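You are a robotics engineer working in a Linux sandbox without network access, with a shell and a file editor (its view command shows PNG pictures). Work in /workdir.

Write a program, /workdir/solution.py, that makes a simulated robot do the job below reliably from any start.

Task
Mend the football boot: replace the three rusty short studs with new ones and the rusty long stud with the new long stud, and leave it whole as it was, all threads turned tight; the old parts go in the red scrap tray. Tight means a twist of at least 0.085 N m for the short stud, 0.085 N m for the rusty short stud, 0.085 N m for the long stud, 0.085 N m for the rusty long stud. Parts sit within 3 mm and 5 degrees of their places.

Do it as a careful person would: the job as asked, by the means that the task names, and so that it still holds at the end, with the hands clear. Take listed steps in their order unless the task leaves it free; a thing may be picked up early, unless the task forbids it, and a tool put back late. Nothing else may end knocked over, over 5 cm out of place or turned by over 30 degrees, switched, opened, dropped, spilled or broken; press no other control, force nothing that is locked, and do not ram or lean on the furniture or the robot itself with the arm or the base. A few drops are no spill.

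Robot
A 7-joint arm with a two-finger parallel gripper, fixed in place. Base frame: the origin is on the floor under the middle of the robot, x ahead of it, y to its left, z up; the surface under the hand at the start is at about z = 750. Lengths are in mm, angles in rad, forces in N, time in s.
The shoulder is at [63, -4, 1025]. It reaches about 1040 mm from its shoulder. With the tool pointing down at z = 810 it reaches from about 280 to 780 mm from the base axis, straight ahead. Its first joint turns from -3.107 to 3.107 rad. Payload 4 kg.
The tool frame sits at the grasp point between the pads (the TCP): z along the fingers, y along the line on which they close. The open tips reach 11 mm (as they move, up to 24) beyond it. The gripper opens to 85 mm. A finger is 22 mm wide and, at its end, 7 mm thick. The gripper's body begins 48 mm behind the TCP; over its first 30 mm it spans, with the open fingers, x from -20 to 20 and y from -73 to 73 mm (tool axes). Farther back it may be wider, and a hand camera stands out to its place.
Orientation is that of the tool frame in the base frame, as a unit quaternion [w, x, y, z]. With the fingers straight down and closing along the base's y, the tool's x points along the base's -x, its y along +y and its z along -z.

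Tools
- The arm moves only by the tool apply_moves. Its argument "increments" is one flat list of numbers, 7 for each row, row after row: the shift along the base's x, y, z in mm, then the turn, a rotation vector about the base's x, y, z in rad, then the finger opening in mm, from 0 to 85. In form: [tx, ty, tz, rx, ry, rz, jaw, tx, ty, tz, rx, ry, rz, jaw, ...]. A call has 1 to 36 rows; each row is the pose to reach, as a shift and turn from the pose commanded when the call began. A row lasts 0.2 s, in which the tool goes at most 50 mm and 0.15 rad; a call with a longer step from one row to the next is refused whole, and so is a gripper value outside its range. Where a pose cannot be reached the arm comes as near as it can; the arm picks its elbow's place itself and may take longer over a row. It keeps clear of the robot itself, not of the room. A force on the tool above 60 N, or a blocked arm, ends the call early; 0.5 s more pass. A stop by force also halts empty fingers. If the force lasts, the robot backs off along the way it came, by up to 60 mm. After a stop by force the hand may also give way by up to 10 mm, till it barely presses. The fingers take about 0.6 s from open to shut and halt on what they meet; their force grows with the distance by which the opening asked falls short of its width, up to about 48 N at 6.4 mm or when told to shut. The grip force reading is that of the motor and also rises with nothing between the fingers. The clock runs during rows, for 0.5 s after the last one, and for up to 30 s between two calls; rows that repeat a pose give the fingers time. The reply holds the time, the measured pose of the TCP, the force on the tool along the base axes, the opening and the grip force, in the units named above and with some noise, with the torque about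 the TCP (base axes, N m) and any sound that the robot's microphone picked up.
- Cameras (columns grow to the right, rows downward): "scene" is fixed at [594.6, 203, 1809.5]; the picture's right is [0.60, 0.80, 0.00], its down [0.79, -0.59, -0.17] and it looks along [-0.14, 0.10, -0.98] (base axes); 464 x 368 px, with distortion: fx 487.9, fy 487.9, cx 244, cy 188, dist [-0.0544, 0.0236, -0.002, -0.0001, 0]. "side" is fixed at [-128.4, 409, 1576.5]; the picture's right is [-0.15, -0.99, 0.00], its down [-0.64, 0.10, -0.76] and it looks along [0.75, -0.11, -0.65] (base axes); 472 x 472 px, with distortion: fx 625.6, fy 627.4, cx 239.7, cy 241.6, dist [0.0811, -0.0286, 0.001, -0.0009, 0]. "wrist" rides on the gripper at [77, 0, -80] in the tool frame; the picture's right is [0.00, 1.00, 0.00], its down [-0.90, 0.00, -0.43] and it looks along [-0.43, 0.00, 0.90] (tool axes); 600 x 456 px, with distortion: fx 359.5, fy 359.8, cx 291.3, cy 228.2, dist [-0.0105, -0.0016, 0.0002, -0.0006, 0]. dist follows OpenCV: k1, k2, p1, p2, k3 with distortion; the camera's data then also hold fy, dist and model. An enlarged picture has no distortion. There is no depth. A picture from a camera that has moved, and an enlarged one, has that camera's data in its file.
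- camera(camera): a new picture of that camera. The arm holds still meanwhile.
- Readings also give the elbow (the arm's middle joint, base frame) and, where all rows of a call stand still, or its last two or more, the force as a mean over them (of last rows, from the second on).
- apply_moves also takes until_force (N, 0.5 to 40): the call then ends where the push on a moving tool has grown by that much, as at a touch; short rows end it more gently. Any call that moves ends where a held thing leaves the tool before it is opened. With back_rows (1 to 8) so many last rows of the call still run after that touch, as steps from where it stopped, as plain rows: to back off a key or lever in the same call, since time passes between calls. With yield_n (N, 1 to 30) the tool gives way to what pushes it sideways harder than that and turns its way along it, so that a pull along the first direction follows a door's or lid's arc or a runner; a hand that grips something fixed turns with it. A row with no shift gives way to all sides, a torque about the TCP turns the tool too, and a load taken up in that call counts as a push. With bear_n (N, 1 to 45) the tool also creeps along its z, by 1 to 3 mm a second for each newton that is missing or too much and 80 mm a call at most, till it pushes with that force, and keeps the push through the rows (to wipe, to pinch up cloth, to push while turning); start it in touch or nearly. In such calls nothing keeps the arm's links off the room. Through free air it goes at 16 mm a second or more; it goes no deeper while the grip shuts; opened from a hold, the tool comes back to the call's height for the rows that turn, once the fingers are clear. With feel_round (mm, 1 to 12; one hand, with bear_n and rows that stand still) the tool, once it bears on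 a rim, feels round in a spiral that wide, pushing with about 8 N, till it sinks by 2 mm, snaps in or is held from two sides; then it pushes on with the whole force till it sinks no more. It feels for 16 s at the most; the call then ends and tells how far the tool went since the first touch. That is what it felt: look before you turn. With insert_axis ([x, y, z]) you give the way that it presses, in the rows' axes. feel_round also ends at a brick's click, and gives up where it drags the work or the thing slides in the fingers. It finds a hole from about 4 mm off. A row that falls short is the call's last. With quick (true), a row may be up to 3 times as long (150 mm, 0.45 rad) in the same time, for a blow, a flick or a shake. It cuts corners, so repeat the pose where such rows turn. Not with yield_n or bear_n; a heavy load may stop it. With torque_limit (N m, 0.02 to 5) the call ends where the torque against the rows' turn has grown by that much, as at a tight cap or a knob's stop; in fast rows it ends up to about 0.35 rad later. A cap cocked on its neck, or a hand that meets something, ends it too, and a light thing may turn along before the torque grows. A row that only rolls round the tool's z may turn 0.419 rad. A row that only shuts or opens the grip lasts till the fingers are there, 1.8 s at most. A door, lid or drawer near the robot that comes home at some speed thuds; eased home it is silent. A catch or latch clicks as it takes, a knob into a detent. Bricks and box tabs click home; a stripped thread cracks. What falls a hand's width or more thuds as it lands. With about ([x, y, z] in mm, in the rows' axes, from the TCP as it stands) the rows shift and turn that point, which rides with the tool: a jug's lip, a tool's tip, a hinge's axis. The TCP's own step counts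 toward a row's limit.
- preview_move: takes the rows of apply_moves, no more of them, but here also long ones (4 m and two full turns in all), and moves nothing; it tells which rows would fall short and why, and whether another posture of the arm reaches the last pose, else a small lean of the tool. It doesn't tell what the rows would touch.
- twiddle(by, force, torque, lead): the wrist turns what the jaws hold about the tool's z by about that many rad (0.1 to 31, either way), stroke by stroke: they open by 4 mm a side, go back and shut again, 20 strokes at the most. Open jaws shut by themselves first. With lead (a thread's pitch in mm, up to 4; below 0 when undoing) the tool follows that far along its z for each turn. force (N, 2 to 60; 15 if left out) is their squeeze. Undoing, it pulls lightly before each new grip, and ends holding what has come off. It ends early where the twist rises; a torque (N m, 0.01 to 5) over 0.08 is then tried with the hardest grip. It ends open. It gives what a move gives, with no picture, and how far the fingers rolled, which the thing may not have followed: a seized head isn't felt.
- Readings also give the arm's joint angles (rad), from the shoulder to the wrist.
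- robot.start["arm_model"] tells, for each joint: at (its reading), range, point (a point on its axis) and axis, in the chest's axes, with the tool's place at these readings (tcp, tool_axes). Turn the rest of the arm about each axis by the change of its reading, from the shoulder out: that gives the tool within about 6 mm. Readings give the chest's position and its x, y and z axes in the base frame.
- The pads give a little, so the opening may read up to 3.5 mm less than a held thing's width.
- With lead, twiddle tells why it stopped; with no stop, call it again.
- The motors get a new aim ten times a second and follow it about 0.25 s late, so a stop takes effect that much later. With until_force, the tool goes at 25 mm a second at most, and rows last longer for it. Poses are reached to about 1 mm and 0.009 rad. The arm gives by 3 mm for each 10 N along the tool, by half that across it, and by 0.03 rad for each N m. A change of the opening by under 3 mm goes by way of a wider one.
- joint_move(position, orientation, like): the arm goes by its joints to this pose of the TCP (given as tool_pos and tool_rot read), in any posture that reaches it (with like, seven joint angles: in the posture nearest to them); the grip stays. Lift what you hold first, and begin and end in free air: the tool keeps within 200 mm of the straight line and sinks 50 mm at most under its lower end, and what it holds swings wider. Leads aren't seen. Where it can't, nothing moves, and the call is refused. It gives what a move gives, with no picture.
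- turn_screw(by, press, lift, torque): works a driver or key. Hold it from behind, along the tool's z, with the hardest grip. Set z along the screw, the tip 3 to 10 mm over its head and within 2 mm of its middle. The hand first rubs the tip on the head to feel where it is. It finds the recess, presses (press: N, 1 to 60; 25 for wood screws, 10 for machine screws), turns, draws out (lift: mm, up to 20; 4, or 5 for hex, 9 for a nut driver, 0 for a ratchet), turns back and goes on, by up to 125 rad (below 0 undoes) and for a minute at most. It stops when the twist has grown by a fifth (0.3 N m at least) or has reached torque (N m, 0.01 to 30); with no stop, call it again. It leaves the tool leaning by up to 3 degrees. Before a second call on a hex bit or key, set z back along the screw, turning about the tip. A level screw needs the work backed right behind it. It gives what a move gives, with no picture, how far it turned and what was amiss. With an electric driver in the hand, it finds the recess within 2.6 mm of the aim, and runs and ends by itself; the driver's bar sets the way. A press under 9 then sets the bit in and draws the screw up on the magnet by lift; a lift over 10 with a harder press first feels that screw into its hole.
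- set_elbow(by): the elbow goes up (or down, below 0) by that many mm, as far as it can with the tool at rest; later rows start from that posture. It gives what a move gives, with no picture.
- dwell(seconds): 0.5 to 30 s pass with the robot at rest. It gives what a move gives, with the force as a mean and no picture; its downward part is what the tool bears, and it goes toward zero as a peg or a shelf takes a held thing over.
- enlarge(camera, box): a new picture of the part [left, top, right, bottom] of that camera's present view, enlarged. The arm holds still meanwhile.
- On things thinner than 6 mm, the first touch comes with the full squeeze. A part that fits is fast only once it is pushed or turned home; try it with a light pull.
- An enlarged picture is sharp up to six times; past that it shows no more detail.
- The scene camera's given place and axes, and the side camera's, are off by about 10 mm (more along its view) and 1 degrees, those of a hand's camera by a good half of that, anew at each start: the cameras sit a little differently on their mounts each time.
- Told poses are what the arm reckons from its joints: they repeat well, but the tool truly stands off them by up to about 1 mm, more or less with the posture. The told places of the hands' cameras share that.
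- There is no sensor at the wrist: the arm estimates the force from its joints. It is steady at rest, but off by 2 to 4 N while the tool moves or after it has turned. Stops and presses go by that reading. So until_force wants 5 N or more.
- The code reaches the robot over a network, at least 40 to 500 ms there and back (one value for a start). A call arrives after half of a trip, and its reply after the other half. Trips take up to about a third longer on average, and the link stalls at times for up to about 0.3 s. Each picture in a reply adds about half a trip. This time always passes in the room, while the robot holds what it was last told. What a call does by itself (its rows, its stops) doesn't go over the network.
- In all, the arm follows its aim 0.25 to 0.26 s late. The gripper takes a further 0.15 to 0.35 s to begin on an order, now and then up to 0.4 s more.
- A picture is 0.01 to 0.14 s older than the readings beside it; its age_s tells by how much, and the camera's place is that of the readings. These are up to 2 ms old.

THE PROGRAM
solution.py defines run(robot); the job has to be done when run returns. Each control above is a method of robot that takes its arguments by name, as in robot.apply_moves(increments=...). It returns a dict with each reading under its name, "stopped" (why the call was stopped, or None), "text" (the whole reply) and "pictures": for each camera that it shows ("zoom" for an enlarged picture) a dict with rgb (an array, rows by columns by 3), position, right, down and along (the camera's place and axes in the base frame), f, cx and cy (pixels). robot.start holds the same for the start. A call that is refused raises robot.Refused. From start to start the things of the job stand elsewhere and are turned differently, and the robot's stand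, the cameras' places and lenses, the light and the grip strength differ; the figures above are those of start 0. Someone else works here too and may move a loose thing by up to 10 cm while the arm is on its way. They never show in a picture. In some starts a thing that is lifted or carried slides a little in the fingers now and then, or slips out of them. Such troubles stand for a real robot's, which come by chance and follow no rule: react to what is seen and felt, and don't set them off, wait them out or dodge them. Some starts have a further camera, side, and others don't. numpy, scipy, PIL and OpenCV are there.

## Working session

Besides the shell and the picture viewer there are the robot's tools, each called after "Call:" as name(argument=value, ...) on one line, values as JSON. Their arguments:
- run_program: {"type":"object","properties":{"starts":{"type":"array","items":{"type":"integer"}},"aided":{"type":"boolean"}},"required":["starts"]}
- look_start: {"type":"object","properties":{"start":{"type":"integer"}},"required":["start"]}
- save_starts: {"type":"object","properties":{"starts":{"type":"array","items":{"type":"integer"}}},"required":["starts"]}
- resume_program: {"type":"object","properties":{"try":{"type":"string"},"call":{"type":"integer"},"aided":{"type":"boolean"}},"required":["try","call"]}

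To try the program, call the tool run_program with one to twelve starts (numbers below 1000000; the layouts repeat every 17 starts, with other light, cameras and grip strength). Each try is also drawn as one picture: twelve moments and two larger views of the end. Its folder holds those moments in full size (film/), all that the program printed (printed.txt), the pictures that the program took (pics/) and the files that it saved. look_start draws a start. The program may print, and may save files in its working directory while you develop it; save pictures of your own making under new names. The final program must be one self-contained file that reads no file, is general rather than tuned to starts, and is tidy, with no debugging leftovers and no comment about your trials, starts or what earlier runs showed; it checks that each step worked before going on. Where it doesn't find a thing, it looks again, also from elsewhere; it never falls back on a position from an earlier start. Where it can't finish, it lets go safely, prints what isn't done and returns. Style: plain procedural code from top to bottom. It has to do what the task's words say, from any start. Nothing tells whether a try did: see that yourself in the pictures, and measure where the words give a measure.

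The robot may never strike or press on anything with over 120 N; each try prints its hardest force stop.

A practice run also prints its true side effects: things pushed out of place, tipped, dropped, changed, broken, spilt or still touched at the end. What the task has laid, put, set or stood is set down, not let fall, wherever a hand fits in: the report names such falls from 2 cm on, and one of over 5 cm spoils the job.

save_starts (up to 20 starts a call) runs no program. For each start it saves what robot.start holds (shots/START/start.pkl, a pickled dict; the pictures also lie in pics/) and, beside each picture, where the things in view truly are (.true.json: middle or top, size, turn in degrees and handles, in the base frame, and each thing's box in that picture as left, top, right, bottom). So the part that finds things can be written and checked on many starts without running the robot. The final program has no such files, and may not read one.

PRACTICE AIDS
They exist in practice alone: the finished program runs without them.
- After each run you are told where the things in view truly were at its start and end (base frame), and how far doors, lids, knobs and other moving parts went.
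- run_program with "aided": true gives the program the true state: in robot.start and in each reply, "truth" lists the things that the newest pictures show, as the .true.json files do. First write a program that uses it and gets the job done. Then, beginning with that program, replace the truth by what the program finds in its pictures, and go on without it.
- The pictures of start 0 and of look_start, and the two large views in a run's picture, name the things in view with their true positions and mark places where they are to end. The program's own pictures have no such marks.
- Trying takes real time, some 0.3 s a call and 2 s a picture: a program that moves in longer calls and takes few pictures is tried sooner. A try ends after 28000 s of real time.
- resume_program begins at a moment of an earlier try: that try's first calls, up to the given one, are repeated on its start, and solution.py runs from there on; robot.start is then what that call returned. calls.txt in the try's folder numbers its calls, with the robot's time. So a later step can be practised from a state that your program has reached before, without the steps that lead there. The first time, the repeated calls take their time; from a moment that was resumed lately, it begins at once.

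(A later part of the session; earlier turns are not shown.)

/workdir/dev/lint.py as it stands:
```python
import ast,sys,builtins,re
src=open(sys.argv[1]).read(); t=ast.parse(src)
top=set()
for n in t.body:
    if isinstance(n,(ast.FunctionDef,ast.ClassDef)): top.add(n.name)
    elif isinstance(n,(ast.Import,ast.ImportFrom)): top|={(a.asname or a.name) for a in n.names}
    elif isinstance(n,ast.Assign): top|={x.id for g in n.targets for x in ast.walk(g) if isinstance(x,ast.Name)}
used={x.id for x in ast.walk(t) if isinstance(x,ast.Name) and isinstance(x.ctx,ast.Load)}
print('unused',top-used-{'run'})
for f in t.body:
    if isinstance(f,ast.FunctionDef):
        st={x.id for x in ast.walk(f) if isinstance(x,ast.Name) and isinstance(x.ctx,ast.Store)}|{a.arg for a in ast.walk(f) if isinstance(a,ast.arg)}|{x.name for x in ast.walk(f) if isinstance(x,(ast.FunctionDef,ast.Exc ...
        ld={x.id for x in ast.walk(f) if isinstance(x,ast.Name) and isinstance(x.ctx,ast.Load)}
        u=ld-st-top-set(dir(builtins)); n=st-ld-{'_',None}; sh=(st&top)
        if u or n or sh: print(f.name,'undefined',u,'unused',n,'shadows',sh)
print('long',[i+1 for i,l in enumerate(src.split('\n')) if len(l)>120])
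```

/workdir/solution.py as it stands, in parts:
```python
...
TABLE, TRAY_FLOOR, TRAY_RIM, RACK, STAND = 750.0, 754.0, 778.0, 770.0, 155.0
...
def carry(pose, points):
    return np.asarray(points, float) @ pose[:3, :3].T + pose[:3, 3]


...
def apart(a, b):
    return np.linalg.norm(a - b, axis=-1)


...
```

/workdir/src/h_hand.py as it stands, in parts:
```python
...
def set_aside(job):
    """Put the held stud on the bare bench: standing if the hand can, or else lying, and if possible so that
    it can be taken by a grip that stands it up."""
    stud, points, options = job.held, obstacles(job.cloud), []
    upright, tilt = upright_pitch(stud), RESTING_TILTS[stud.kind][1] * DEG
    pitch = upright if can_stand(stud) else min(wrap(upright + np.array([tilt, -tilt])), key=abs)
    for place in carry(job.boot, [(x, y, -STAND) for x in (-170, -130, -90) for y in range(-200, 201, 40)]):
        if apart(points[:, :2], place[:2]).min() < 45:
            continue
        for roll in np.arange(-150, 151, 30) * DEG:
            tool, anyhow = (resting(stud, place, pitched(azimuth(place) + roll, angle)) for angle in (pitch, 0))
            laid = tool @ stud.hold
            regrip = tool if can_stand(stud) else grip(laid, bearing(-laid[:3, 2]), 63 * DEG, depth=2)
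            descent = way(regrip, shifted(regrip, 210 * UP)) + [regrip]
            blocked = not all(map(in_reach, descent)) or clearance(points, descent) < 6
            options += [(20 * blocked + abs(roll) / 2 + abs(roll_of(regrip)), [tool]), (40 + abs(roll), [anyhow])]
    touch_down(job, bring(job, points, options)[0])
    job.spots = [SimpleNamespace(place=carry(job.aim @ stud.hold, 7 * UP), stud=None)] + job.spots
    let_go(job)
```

```bash
cd /workdir && cat src/i_job.py src/z_run.py src/e_scene.py
```

```text
# ---------------------------------------------------------------- the steps of the job

def in_socket(job, socket):
    """The stud that stands in a socket, or None."""
    stud = look(job, socket.place)
    if stud and tilt_of(stud.pose) < 10 * DEG and apart(stud.place[:2], socket.place[:2]) < 4:
        return stud


def turn_stud(job, stud, way_round, **options):
    """Grip a stud on the boot and turn it out (way_round -1) till it comes off, or in (1) till it will not budge."""
    poses = [grip(stud.pose, heading, 0, job.boss + 2.5 - stud.pose[2, 3])
             for heading in bearing(stud.pose[:3, 0]) + np.arange(6) * 60 * DEG]
    take_hold(job, stud, [(5 * abs(roll_of(pose) - way_round * 70 * DEG), [pose]) for pose in poses])
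    job.held, place = None, np.r_[stud.pose[:2, 3], poses[0][2, 3]]
    for turns in range(1, 13):
        reply = job.robot.twiddle(by=way_round * 2 * np.pi, force=30, lead=way_round * PITCH, **options)
        take_reply(job, reply)
        if "has come off" in reply["text"]:
            return
        if "rose to the torque" in reply["text"] and way_round > 0 and reply["fingers rolled"] < 0.15:
            return
        if reply["width"] < 20:
            raise Trouble("the fingers have lost the stud")
        job.jaw = OPEN
        upright = hand_turn(heading_and_lean(job.aim)[0])
        go(job, frame(place + (way_round < 0) * min(turns * PITCH, THREAD) * UP, upright), exact=True)
    raise Trouble("the stud turns without end")


def unscrew(job, stud):
    turn_stud(job, stud, -1)
    job.held, job.jaw = stud, 0
    leave(job)
    see_hold(job)


def room_in(mask):
    return 2 * cv2.distanceTransform(mask.astype(np.uint8), cv2.DIST_L2, 5)


def see_tray(job):
    """Look into the tray. Returns a grid over it, and at each point the bare room and the room to its rim."""
    travel(job, viewpoints(job, job.tray)[0][1])
    grid, red = red_map(job, [photo(job)], job.tray, 170)
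    if room_in(red).max() < 12:
        raise Trouble("the tray is not in sight")
    labels = cv2.connectedComponents(red.astype(np.uint8))[1]
    bare = (labels == labels.flat[room_in(red).argmax()]).astype(np.uint8)
    whole = cv2.fillConvexPoly(bare.copy(), cv2.convexHull(cv2.findNonZero(bare)), 1)
    job.tray = grid[whole > 0].mean(0)
    return grid, room_in(bare), room_in(whole)


def scrap(job):
    """Set the held stud down on a bare part of the tray's floor. Where the fingers do not fit in,
    it is let go with their tips at the rim."""
    grid, room, to_rim = see_tray(job)
    costs = np.maximum(24 - room, 0) / 2 + 10 * (room < 13) - apart(grid, job.tray) / 50
    costs[to_rim < 13] = np.inf
    stud, options = job.held, []
    while costs.min() < np.inf and len(options) < 4000:
        cost, spot = costs.min(), grid.reshape(-1, 3)[costs.argmin()]
        costs[apart(grid, spot) < 12] = np.inf
        for roll in range(-150, 151, 30):
            for pitch in (0, 15, -15, 30, -30, 45):
                tool = resting(stud, np.r_[spot[:2], TRAY_FLOOR], pitched(azimuth(spot) + roll * DEG, pitch * DEG))
                tips = carry(tool, [(x, 0, fingertip(16)) for x in (-PAD_HALF, PAD_HALF)])[:, 2].min()
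                options += [(cost + abs(pitch) / 4 + abs(roll) / 100 + 0.7 * lift, [shifted(tool, lift * UP)])
                            for lift in (0, TRAY_RIM + 3 - tips)]
    walls = grid[(cv2.dilate(room, np.ones((3, 3))) > 0) & (room == 0)]
    pose, _ = bring(job, obstacles(np.concatenate([job.cloud[job.cloud[:, 2] > TRAY_RIM + 10], walls])), options)
    if pose[2, 3] > resting(stud, TRAY_FLOOR * UP, pose[:3, :3])[2, 3] + 9:
        follow(job, [pose], until_force=8)
    elif touch_down(job, pose) > 7:
        raise Trouble("the stud is not on the tray's floor")
    place = carry(job.aim @ stud.hold, HEX / 2 * UP)
    let_go(job)
    grid, _, to_rim = see_tray(job)
    if to_rim.flat[apart(grid, place).argmin()] < 3:
        raise Trouble("the tray has been moved")


def fetch(job, kind):
    """Take a new stud so that the hand can stand it upright. One that sits awkwardly in the fingers,
    or has twice missed its thread, is put down and taken anew."""
    for _ in range(4):
        if not job.held:
            pick_up(job, next(spot for spot in loose_studs(job) if spot.stud.kind == kind and not spot.stud.rusty))
        if can_stand(job.held) and job.held.tries < 2:
            job.held.tries += 1
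            return
        set_aside(job)
    raise Trouble("the new stud cannot be stood up")


def start_thread(job, socket):
    """Put the held stud's shank into a socket and turn it till its thread takes."""
    stroke, options = np.linspace(0, -60 * DEG, 4), []
    seat = np.r_[socket.place[:2], job.boss]
    for yaw in np.arange(0, 360, 10) * DEG:
        poses = [frame(seat + THREAD * UP, spin((yaw + angle) * UP)) @ np.linalg.inv(job.held.hold) for angle in stroke]
        if abs(roll_of(poses[-1]) - roll_of(poses[0])) < np.pi:
            options.append((abs(roll_of(poses[0])) + abs(roll_of(poses[-1])), poses))
    pose, out = bring(job, obstacles(without(job.cloud, socket.place), job.boss + 4), options)
    if abs(touch_down(job, pose)) > 4.5:
        raise Trouble("the stud does not find the socket")
    pressed = [turned(shifted(job.aim, -2 * UP), seat, angle) for angle in np.linspace(0, stroke[-1], 10)]
    job.route = out[:3]
    follow(job, pressed + pressed[-1:])
    rest = measured(job.reply)
    follow(job, [shifted(rest, lift * UP) for lift in (2, 4, 6, 6)])
    if measured(job.reply)[2, 3] > rest[2, 3] + 3:
        raise Trouble("the thread has not taken")
    follow(job, [rest] * 2)
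    let_go(job)


def take_out(job, socket):
    """Get a socket's rusty stud into the tray, from wherever it is by now."""
    stud = job.held or in_socket(job, socket)
    if not stud:
        for spot in loose_studs(job):
            if spot.stud.rusty and not spot.stud.in_tray:
                pick_up(job, spot)
                break
            if sum(bool(other.stud and other.stud.rusty and other.stud.in_tray) for other in job.spots) > job.scrapped:
                break
    elif not job.held:
        unscrew(job, stud)
    if job.held:
        scrap(job)
    job.scrapped += 1


def put_in(job, socket):
    """Get a new stud into a socket and turn it tight, from wherever that has got to."""
    stud = None if job.held else in_socket(job, socket)
    if stud and stud.rusty:
        raise Trouble("the rusty stud is still in the socket")
    if not stud:
        fetch(job, socket.kind)
        start_thread(job, socket)
        stud = in_socket(job, socket)
    if not stud:
        raise Trouble("the new stud is not in its socket")
    turn_stud(job, stud, 1, torque=TWIST)
    let_go(job)
    stud = in_socket(job, socket)
    if not stud:
        raise Trouble("the new stud is not in its socket")
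    if stud.pose[2, 3] > job.boss + 2.5 or stud.kind != socket.kind:
        unscrew(job, stud)
        set_aside(job)
        raise Trouble("the new stud is not seated, or is of the wrong kind")


def find_boot(job):
    """The boot's frame, from the fixed camera or else from the hand camera over one part of the bench after another."""
    boot = find_stripe(as_shot(job.robot.camera(camera="scene")["pictures"]["scene"]))
    for toward in np.array([0, 30, -30, 60, -60]) * DEG:
        if boot is None:
            straighten(job, overhead(SHOULDER + 480 * level(toward), toward))
            boot = find_stripe(photo(job))
    if boot is None:
        raise Trouble("the boot is not in sight")
    return boot


def get_ready(job):
    """Find the boot, check the hand camera, map the bench and find the rusty studs."""
    job.boot = find_boot(job)
    straighten(job, overhead(carry(job.boot, [job.rng.uniform(-110, -60), 0, 0]), bearing(job.boot[:3, 0])))
    if not calibrate(job):
        raise Trouble("the fingers are not seen well")
    survey(job)
    studs = [stud for stud in (look(job, place) for place in job.on_sole) if stud]
    if sorted(stud.kind for stud in studs if stud.rusty) != ["long", "short", "short", "short"]:
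        raise Trouble("the four rusty studs are not all in sight")
    job.sockets, job.boss = studs, np.median([stud.pose[2, 3] for stud in studs])


def park(job):
    travel(job, overhead(carry(job.boot, [-150, 0, 0]), bearing(job.boot[:3, 0])))


def persist(job, step, *arguments):
    """Do a step; where it goes wrong, back off, map the bench anew and try again. Returns whether it worked."""
    begun = job.reply["t"]
    for attempt in range(6):
        try:
            set_jaw(job, 0 if job.held else OPEN)
            leave(job)
            if job.sockets and attempt > (2 if job.held else 0):
                survey(job)
            step(job, *arguments)
            return True
        except (Trouble, job.robot.Refused) as trouble:
            print("%s: %s" % (step.__name__.replace("_", " "), trouble))
            job.failed.append(job.planned)
        if job.reply["t"] > begun + PATIENCE:
            break
    return False


def new_job(robot):
    job = SimpleNamespace(robot=robot, jaw=85, mount=GIVEN_MOUNT, lens=as_shot(robot.start["pictures"]["wrist"]),
                          cloud=np.zeros((0, 3)), sockets=[], scrapped=0, held=None, route=None,
                          planned=frame(), failed=[], rng=np.random.default_rng(0))
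    take_reply(job, robot.start)
    return job


def run(robot):
    job = new_job(robot)
    if not persist(job, get_ready):
        print("Not done: no stud is replaced.")
        return
    rusty = sorted((socket for socket in job.sockets if socket.rusty), key=lambda socket: LENGTH[socket.kind])
    steps = ((take_out, "its rusty stud is not in the tray"), (put_in, "it has no tight new stud"))
    for socket, (step, lack) in product(rusty, steps):
        if not persist(job, step, socket):
            print("Not done for the %s stud's socket at %s: %s." % (socket.kind, socket.place.round(), lack))
        if job.held and not persist(job, set_aside):
            print("Not done: there is no place to put the held stud, so the work ends here.")
            break
    persist(job, park)

# ---------------------------------------------------------------- finding things

def tints(rgb, white):
    """Per pixel: how much redder than green and how much bluer than red it is, in logs, with white as neutral."""
    light = np.log(rgb.astype(np.float32) + 4) - white
    return light[..., 0] - light[..., 1], light[..., 2] - light[..., 0]


def white_of(shots):
    light = np.log(np.concatenate([shot["rgb"][::4, ::4].reshape(-1, 3) for shot in shots]) + 4.0)
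    light = light[light.mean(1) > np.median(light)]
    return np.median(light - light.mean(1, keepdims=True), axis=0).astype(np.float32)


def find_stripe(shot):
    """The blue stripe on the white sole, as a frame with x pointing away from the robot; or None."""
    blue = cv2.GaussianBlur(tints(shot["rgb"], white_of([shot]))[1], (0, 0), 0.7) > 0.35
    grey = shot["rgb"].min(2).astype(float)
    _, labels, stats, _ = cv2.connectedComponentsWithStats(blue.astype(np.uint8))
    best, best_score = None, 0.75
    for label in 1 + np.flatnonzero(stats[1:, cv2.CC_STAT_AREA] > 40):
        points = on_level(shot, np.argwhere(labels == label)[:, ::-1], TABLE + STAND)
        middle = points.mean(0)
        spread, axes = np.linalg.eigh(np.cov(points[:, :2].T))
        wide, long = np.sqrt(12 * abs(spread))
        if 60 < long < 115 and wide < 0.22 * long:
            pose = frame(middle, spin(UP * bearing(axes[:, 0] * np.sign(axes[:, 0] @ middle[:2]))))
            beside = project(shot, carry(pose, [(x, y, 0) for x in (-15, 15) for y in range(-30, 31, 10)]))
            score = np.percentile(sample(grey, beside[None]), 25) / np.percentile(grey, 80)
            if score > best_score:
                best, best_score = pose, score
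    return best


def overhead(place, heading):
    """The tool's pose with the hand camera looking straight down on a place, from well above the bench."""
    turn = pitched(heading, 25.5 * DEG)
    return frame([place[0], place[1], TABLE + SURVEY] - turn @ LENS, turn)


def sweep(job, nearer, half_length):
    """A row of overlapping pictures along the boot."""
    set_jaw(job, 0 if job.held else 85)
    shots, stops = [], np.arange(-half_length, half_length + 1, 30)
    if carry(np.linalg.inv(job.boot), job.aim[:3, 3])[1] > 0:
        stops = stops[::-1]
    for index, along in enumerate(stops):
        pose = overhead(carry(job.boot, [-nearer - 70 + 45 * (index % 3), along, 0]), bearing(job.boot[:3, 0]))
        if in_reach(pose):
            travel(job, pose)
            shots.append(photo(job))
    set_jaw(job, 0 if job.held else OPEN)
    return shots


def beyond_fingers(shots):
    """The pixels that the fingers do not cover in a row of pictures."""
    dark = np.max([shot["rgb"].max(2) for shot in shots], axis=0) < 0.75 * np.median(shots[0]["rgb"])
    return cv2.dilate(dark.astype(np.uint8), np.ones((9, 9))) == 0


def texture(shot, free):
    """The picture's slopes at two scales, as small whole numbers."""
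    light, slopes = np.log(shot["rgb"].astype(np.float32) + 30).mean(2), []
    for blur in (0.9, 2.2):
        soft = cv2.GaussianBlur(light, (0, 0), blur)
        slope = np.dstack([cv2.Sobel(soft, -1, *order, scale=blur / 8) for order in ((1, 0), (0, 1))])
        slopes.append(slope / (np.linalg.norm(slope, axis=2, keepdims=True) + 0.02))
    return (1000 * np.dstack(slopes) * free[..., None]).astype(np.int16)


def point_cloud(shots):
    """Points on the edges of whatever stands on the bench, by matching neighbouring pictures level by level."""
    free, clouds = beyond_fingers(shots), []
    looks = [texture(shot, free) for shot in shots]
    heights = TABLE + SURVEY - 1 / np.linspace(1 / (SURVEY + 10), 1 / (SURVEY - 260), 160)
    for index, shot in enumerate(shots):
        pixels = np.argwhere((np.linalg.norm(edges(dict(shot)), axis=2) > 0.5) & free)[::2, ::-1][:30000]
        mine, fits = looks[index][pixels[:, 1], pixels[:, 0]].astype(np.float32), []
        others = sorted(range(len(shots)), key=lambda other: abs(other - index))[1:7]
        beside = cKDTree(pixels).query(pixels, 6)[1]
        for some in np.split(heights, 20):
            points = on_level(shot, pixels, some[:, None, None])
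            gaps = np.array([sample(looks[other], project(shots[other], points)) - mine for other in others])
            fit = np.maximum(1 - np.einsum("ohpc,ohpc->ohp", gaps, gaps) / ((mine ** 2).sum(1) + 1), 0)
            fits.append(np.sort(fit, axis=0)[2:].mean(0)[:, beside].mean(2))
        fits = np.concatenate(fits)
        off_best = abs(np.arange(len(heights), dtype=np.int16)[:, None] - fits.argmax(0).astype(np.int16))
        sure = (fits.max(0) > 0.5) & (fits.max(0) > np.where(off_best > 6, fits, 0).max(0) + 0.1)
        weights = np.where(off_best <= 2, fits, 0)[:, sure] ** 4
        clouds.append(on_level(shot, pixels[sure], (heights @ weights / weights.sum(0))[:, None]))
    cloud = np.concatenate(clouds)
    cloud = cloud[sum(cKDTree(part).query(cloud, distance_upper_bound=3)[0] < 3 for part in clouds) >= 3]
    return cloud[cKDTree(cloud).query(cloud, [14])[0][:, 0] < 5]


def lumps(cloud, low, high):
    """The middles of the small dense clusters that stand up between two heights, the densest first."""
    cloud, found = cloud[(cloud[:, 2] > low) & (cloud[:, 2] < high)], []
    tree = cKDTree(cloud[:, :2])
    counts = tree.query_ball_point(cloud[:, :2], 9, return_length=True)
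    while counts.max(initial=0) > 40:
        middle = cloud[counts.argmax()]
        for _ in range(3):
            members = cloud[tree.query_ball_point(middle[:2], 11)]
            middle = members.mean(0)
        counts[counts.argmax()] = counts[tree.query_ball_point(middle[:2], 20)] = 0
        if members[:, 2].std() > 2 and all(np.linalg.norm(middle - other) > 15 for other in found):
            found.append(middle)
    return found
```

```bash
cd /workdir && python3 - <<'EOF'
import re
p='src/h_hand.py'
s=open(p).read()
a="""    for place in carry(job.boot, [(x, y, -STAND) for x in (-170, -130, -90) for y in range(-200, 201, 40)]):
        if apart(points[:, :2], place[:2]).min() < 45:
"""
b="""    taken = np.vstack([points[:, :2]] + [spot.place[:2] for spot in job.spots])
    for place in carry(job.boot, [(x, y, -STAND) for x in (-170, -130, -90) for y in range(-200, 201, 40)]):
        if apart(taken, place[:2]).min() < 45:
"""
assert s.count(a)==1
open(p,'w').write(s.replace(a,b))
EOF
cat src/[a-z]_*.py > solution.py && python3 dev/lint.py solution.py; python3 -c "
import ast,sys
ast.parse(open('/workdir/solution.py').read())
import numpy as np
print(np.vstack([np.zeros((5,4))[:, :2]] + [np.ones(3)[:2]]).shape, np.vstack([np.zeros((5,4))[:, :2]] + []).shape)
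import importlib.util
sp=importlib.util.spec_from_file_location('s','/workdir/solution.py'); m=importlib.util.module_from_spec(sp); sp.loader.exec_module(m); print(m.run)
"; grep -n "open(\|pickle\|truth\|imwrite\|np.save" solution.py; wc solution.py; cp solution.py my/bak/solution_024.py; cp -r src my/bak/src_024; diff my/bak/solution_022.py solution.py
```

```text
unused set()
pad_outline undefined set() unused {'pose'} shadows set()
long []
(6, 2) (5, 2)
<function run at 0x7f023e72e520>
 1212  7490 57190 solution.py
12c12
< TABLE, TRAY_FLOOR, TRAY_RIM, STAND = 750.0, 754.0, 778.0, 155.0
---
> TABLE, TRAY_FLOOR, TRAY_RIM, RACK, STAND = 750.0, 754.0, 778.0, 770.0, 155.0
22c22
< LATE = 6000.0
---
> PATIENCE = 1500.0
295c295
< def tip_found(shots, pose, kind):
---
> def tip_found(shot, pose, kind):
297,298c297,298
<     return max(share_found(shots, lambda shot, pose: strokes(ring(radius, LENGTH[kind] - 0.5), 2), pose, 1.0)
<                for radius in np.arange(3.0, 5.5, 0.2))
---
>     rings = (strokes(ring(radius, LENGTH[kind] - 0.5), 2) for radius in np.arange(3.0, 5.5, 0.2))
>     return max(share_found([shot], lambda *_: tip, pose, 1.0) for tip in rings)
703c703
<     places = lumps(cloud[x < 80], TABLE + 6, TABLE + 45)
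---
>     places = lumps(cloud[x < 80], RACK + 1, TABLE + 45)[:4] + lumps(cloud[x < 80], TABLE + 6, TABLE + 45)
750a751,759
>     if best.score < 0.35:
>         return None
>     best.certainty, standing = 1.0, tilt_of(best.pose) < 10 * DEG
>     if standing:
>         poses, scores = zip(*(snap([shot], stud_outline(best.kind), best.pose, 2 * np.eye(6)[:2], (14, 8, 5, 3, 2))
>                               for shot in shots))
>         short, long = (np.mean([tip_found(*fit, kind) for fit in zip(shots, poses)]) for kind in ("short", "long"))
>         best.kind, best.certainty = "short" if short > long else "long", abs(short - long)
>         best.score = max(best.score, np.mean(scores) - 0.05)
753,754d761
<     if tilt_of(best.pose) < 10 * DEG:
<         best.kind = max(LENGTH, key=lambda kind: tip_found(shots, best.pose, kind))
757a765,767
>     for seat in (TABLE + SHANK, RACK):
>         if standing and abs(best.pose[2, 3] - seat) < 6:
>             best.pose[2, 3] = seat
765c775
<     """Look at a place from two sides, and from two others if nothing shows. Returns the stud that is there, or None."""
---
>     """Look at a place from two sides, and from two others if in doubt. Returns the stud that is there, or None."""
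766a777
>     studs = []
774,776c785,787
<         stud = identify(job, shots, place)
<         if stud:
<             return stud
---
>         studs.append(identify(job, shots, place))
>         if studs[-1] and studs[-1].certainty > 0.1:
>             break
777a789
>     return max(filter(None, studs), key=lambda stud: stud.certainty, default=None)
815c827,828
<     """The grips on a loose stud, each with its cost. If it is to be stood up, those that allow it come first."""
---
>     """The grips on a loose stud, each with its cost. If it is to be stood up, those that allow it come first.
>     A grip askew on a standing stud comes with a second pose, to which the hand can turn to square it up."""
818c831
<         options = [(15 + abs(pitch) / 4, grip(pose, shankward + flip, pitch * DEG))
---
>         options = [(15 + abs(pitch) / 4, [grip(pose, shankward + flip, pitch * DEG)])
820c833
<         options += [((tilt - pitch) / 10, grip(pose, shankward, pitch * DEG, depth=2))
---
>         options += [((tilt - pitch) / 10, [grip(pose, shankward, pitch * DEG, depth=2)])
823,827c836,841
<         best = 60 if to_stand and tilt > 170 else 0
<         options = [(abs(pitch - best) / 12 + abs((twist + 30) % 60 - 30) / 10,
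<                     grip(pose, bearing(pose[:3, 0]) + twist * DEG, pitch * DEG))
<                    for twist in range(0, 360, 6) for pitch in (-20, -10, 0, 6, 12, 20, 30, 40, 50, 60, 66)]
<     return [(cost + abs(roll_of(tool)), [tool]) for cost, tool in options]
---
>         best, options = 60 if to_stand and tilt > 170 else 0, []
>         for twist, pitch in product(range(0, 360, 6), (-20, -10, 0, 6, 12, 20, 30, 40, 50, 60, 66)):
>             skew, tool = (twist + 30) % 60 - 30, grip(pose, bearing(pose[:3, 0]) + twist * DEG, pitch * DEG)
>             stroke = [turned(tool, pose[:3, 3], np.sign(skew) * 6 * DEG)] if skew else []
>             options.append((abs(pitch - best) / 12 + abs(skew) / 8, [tool] + stroke))
>     return [(cost + abs(roll_of(poses[0])), poses) for cost, poses in options]
834a849,862
> def square_up(job, stroke):
>     """Turn the gripped stud where it stands, by one small stroke after another, till its flats lie on the pads."""
>     stud, start = job.held, job.aim
>     for _ in range(7):
>         if job.reply["width"] < 16.7:
>             return
>         follow(job, [start @ stroke] * 2)
>         job.held = None
>         set_jaw(job, OPEN)
>         follow(job, [start] * 2)
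>         job.held = stud
>         set_jaw(job, 0)
> 
> 
837c865
<     (far, near, over, there), _ = plan(job, around(job, stud), options)
---
>     (far, near, over, there), out = plan(job, around(job, stud), options)
853a882,883
>     if not np.allclose(there, out[-1]):
>         square_up(job, np.linalg.inv(there) @ out[-1])
939a970
>     taken = np.vstack([points[:, :2]] + [spot.place[:2] for spot in job.spots])
941c972
<         if apart(points[:, :2], place[:2]).min() < 45:
---
>         if apart(taken, place[:2]).min() < 45:
1142a1174
>     begun = job.reply["t"]
1154c1186
<         if job.reply["t"] > LATE:
---
>         if job.reply["t"] > begun + PATIENCE:
```

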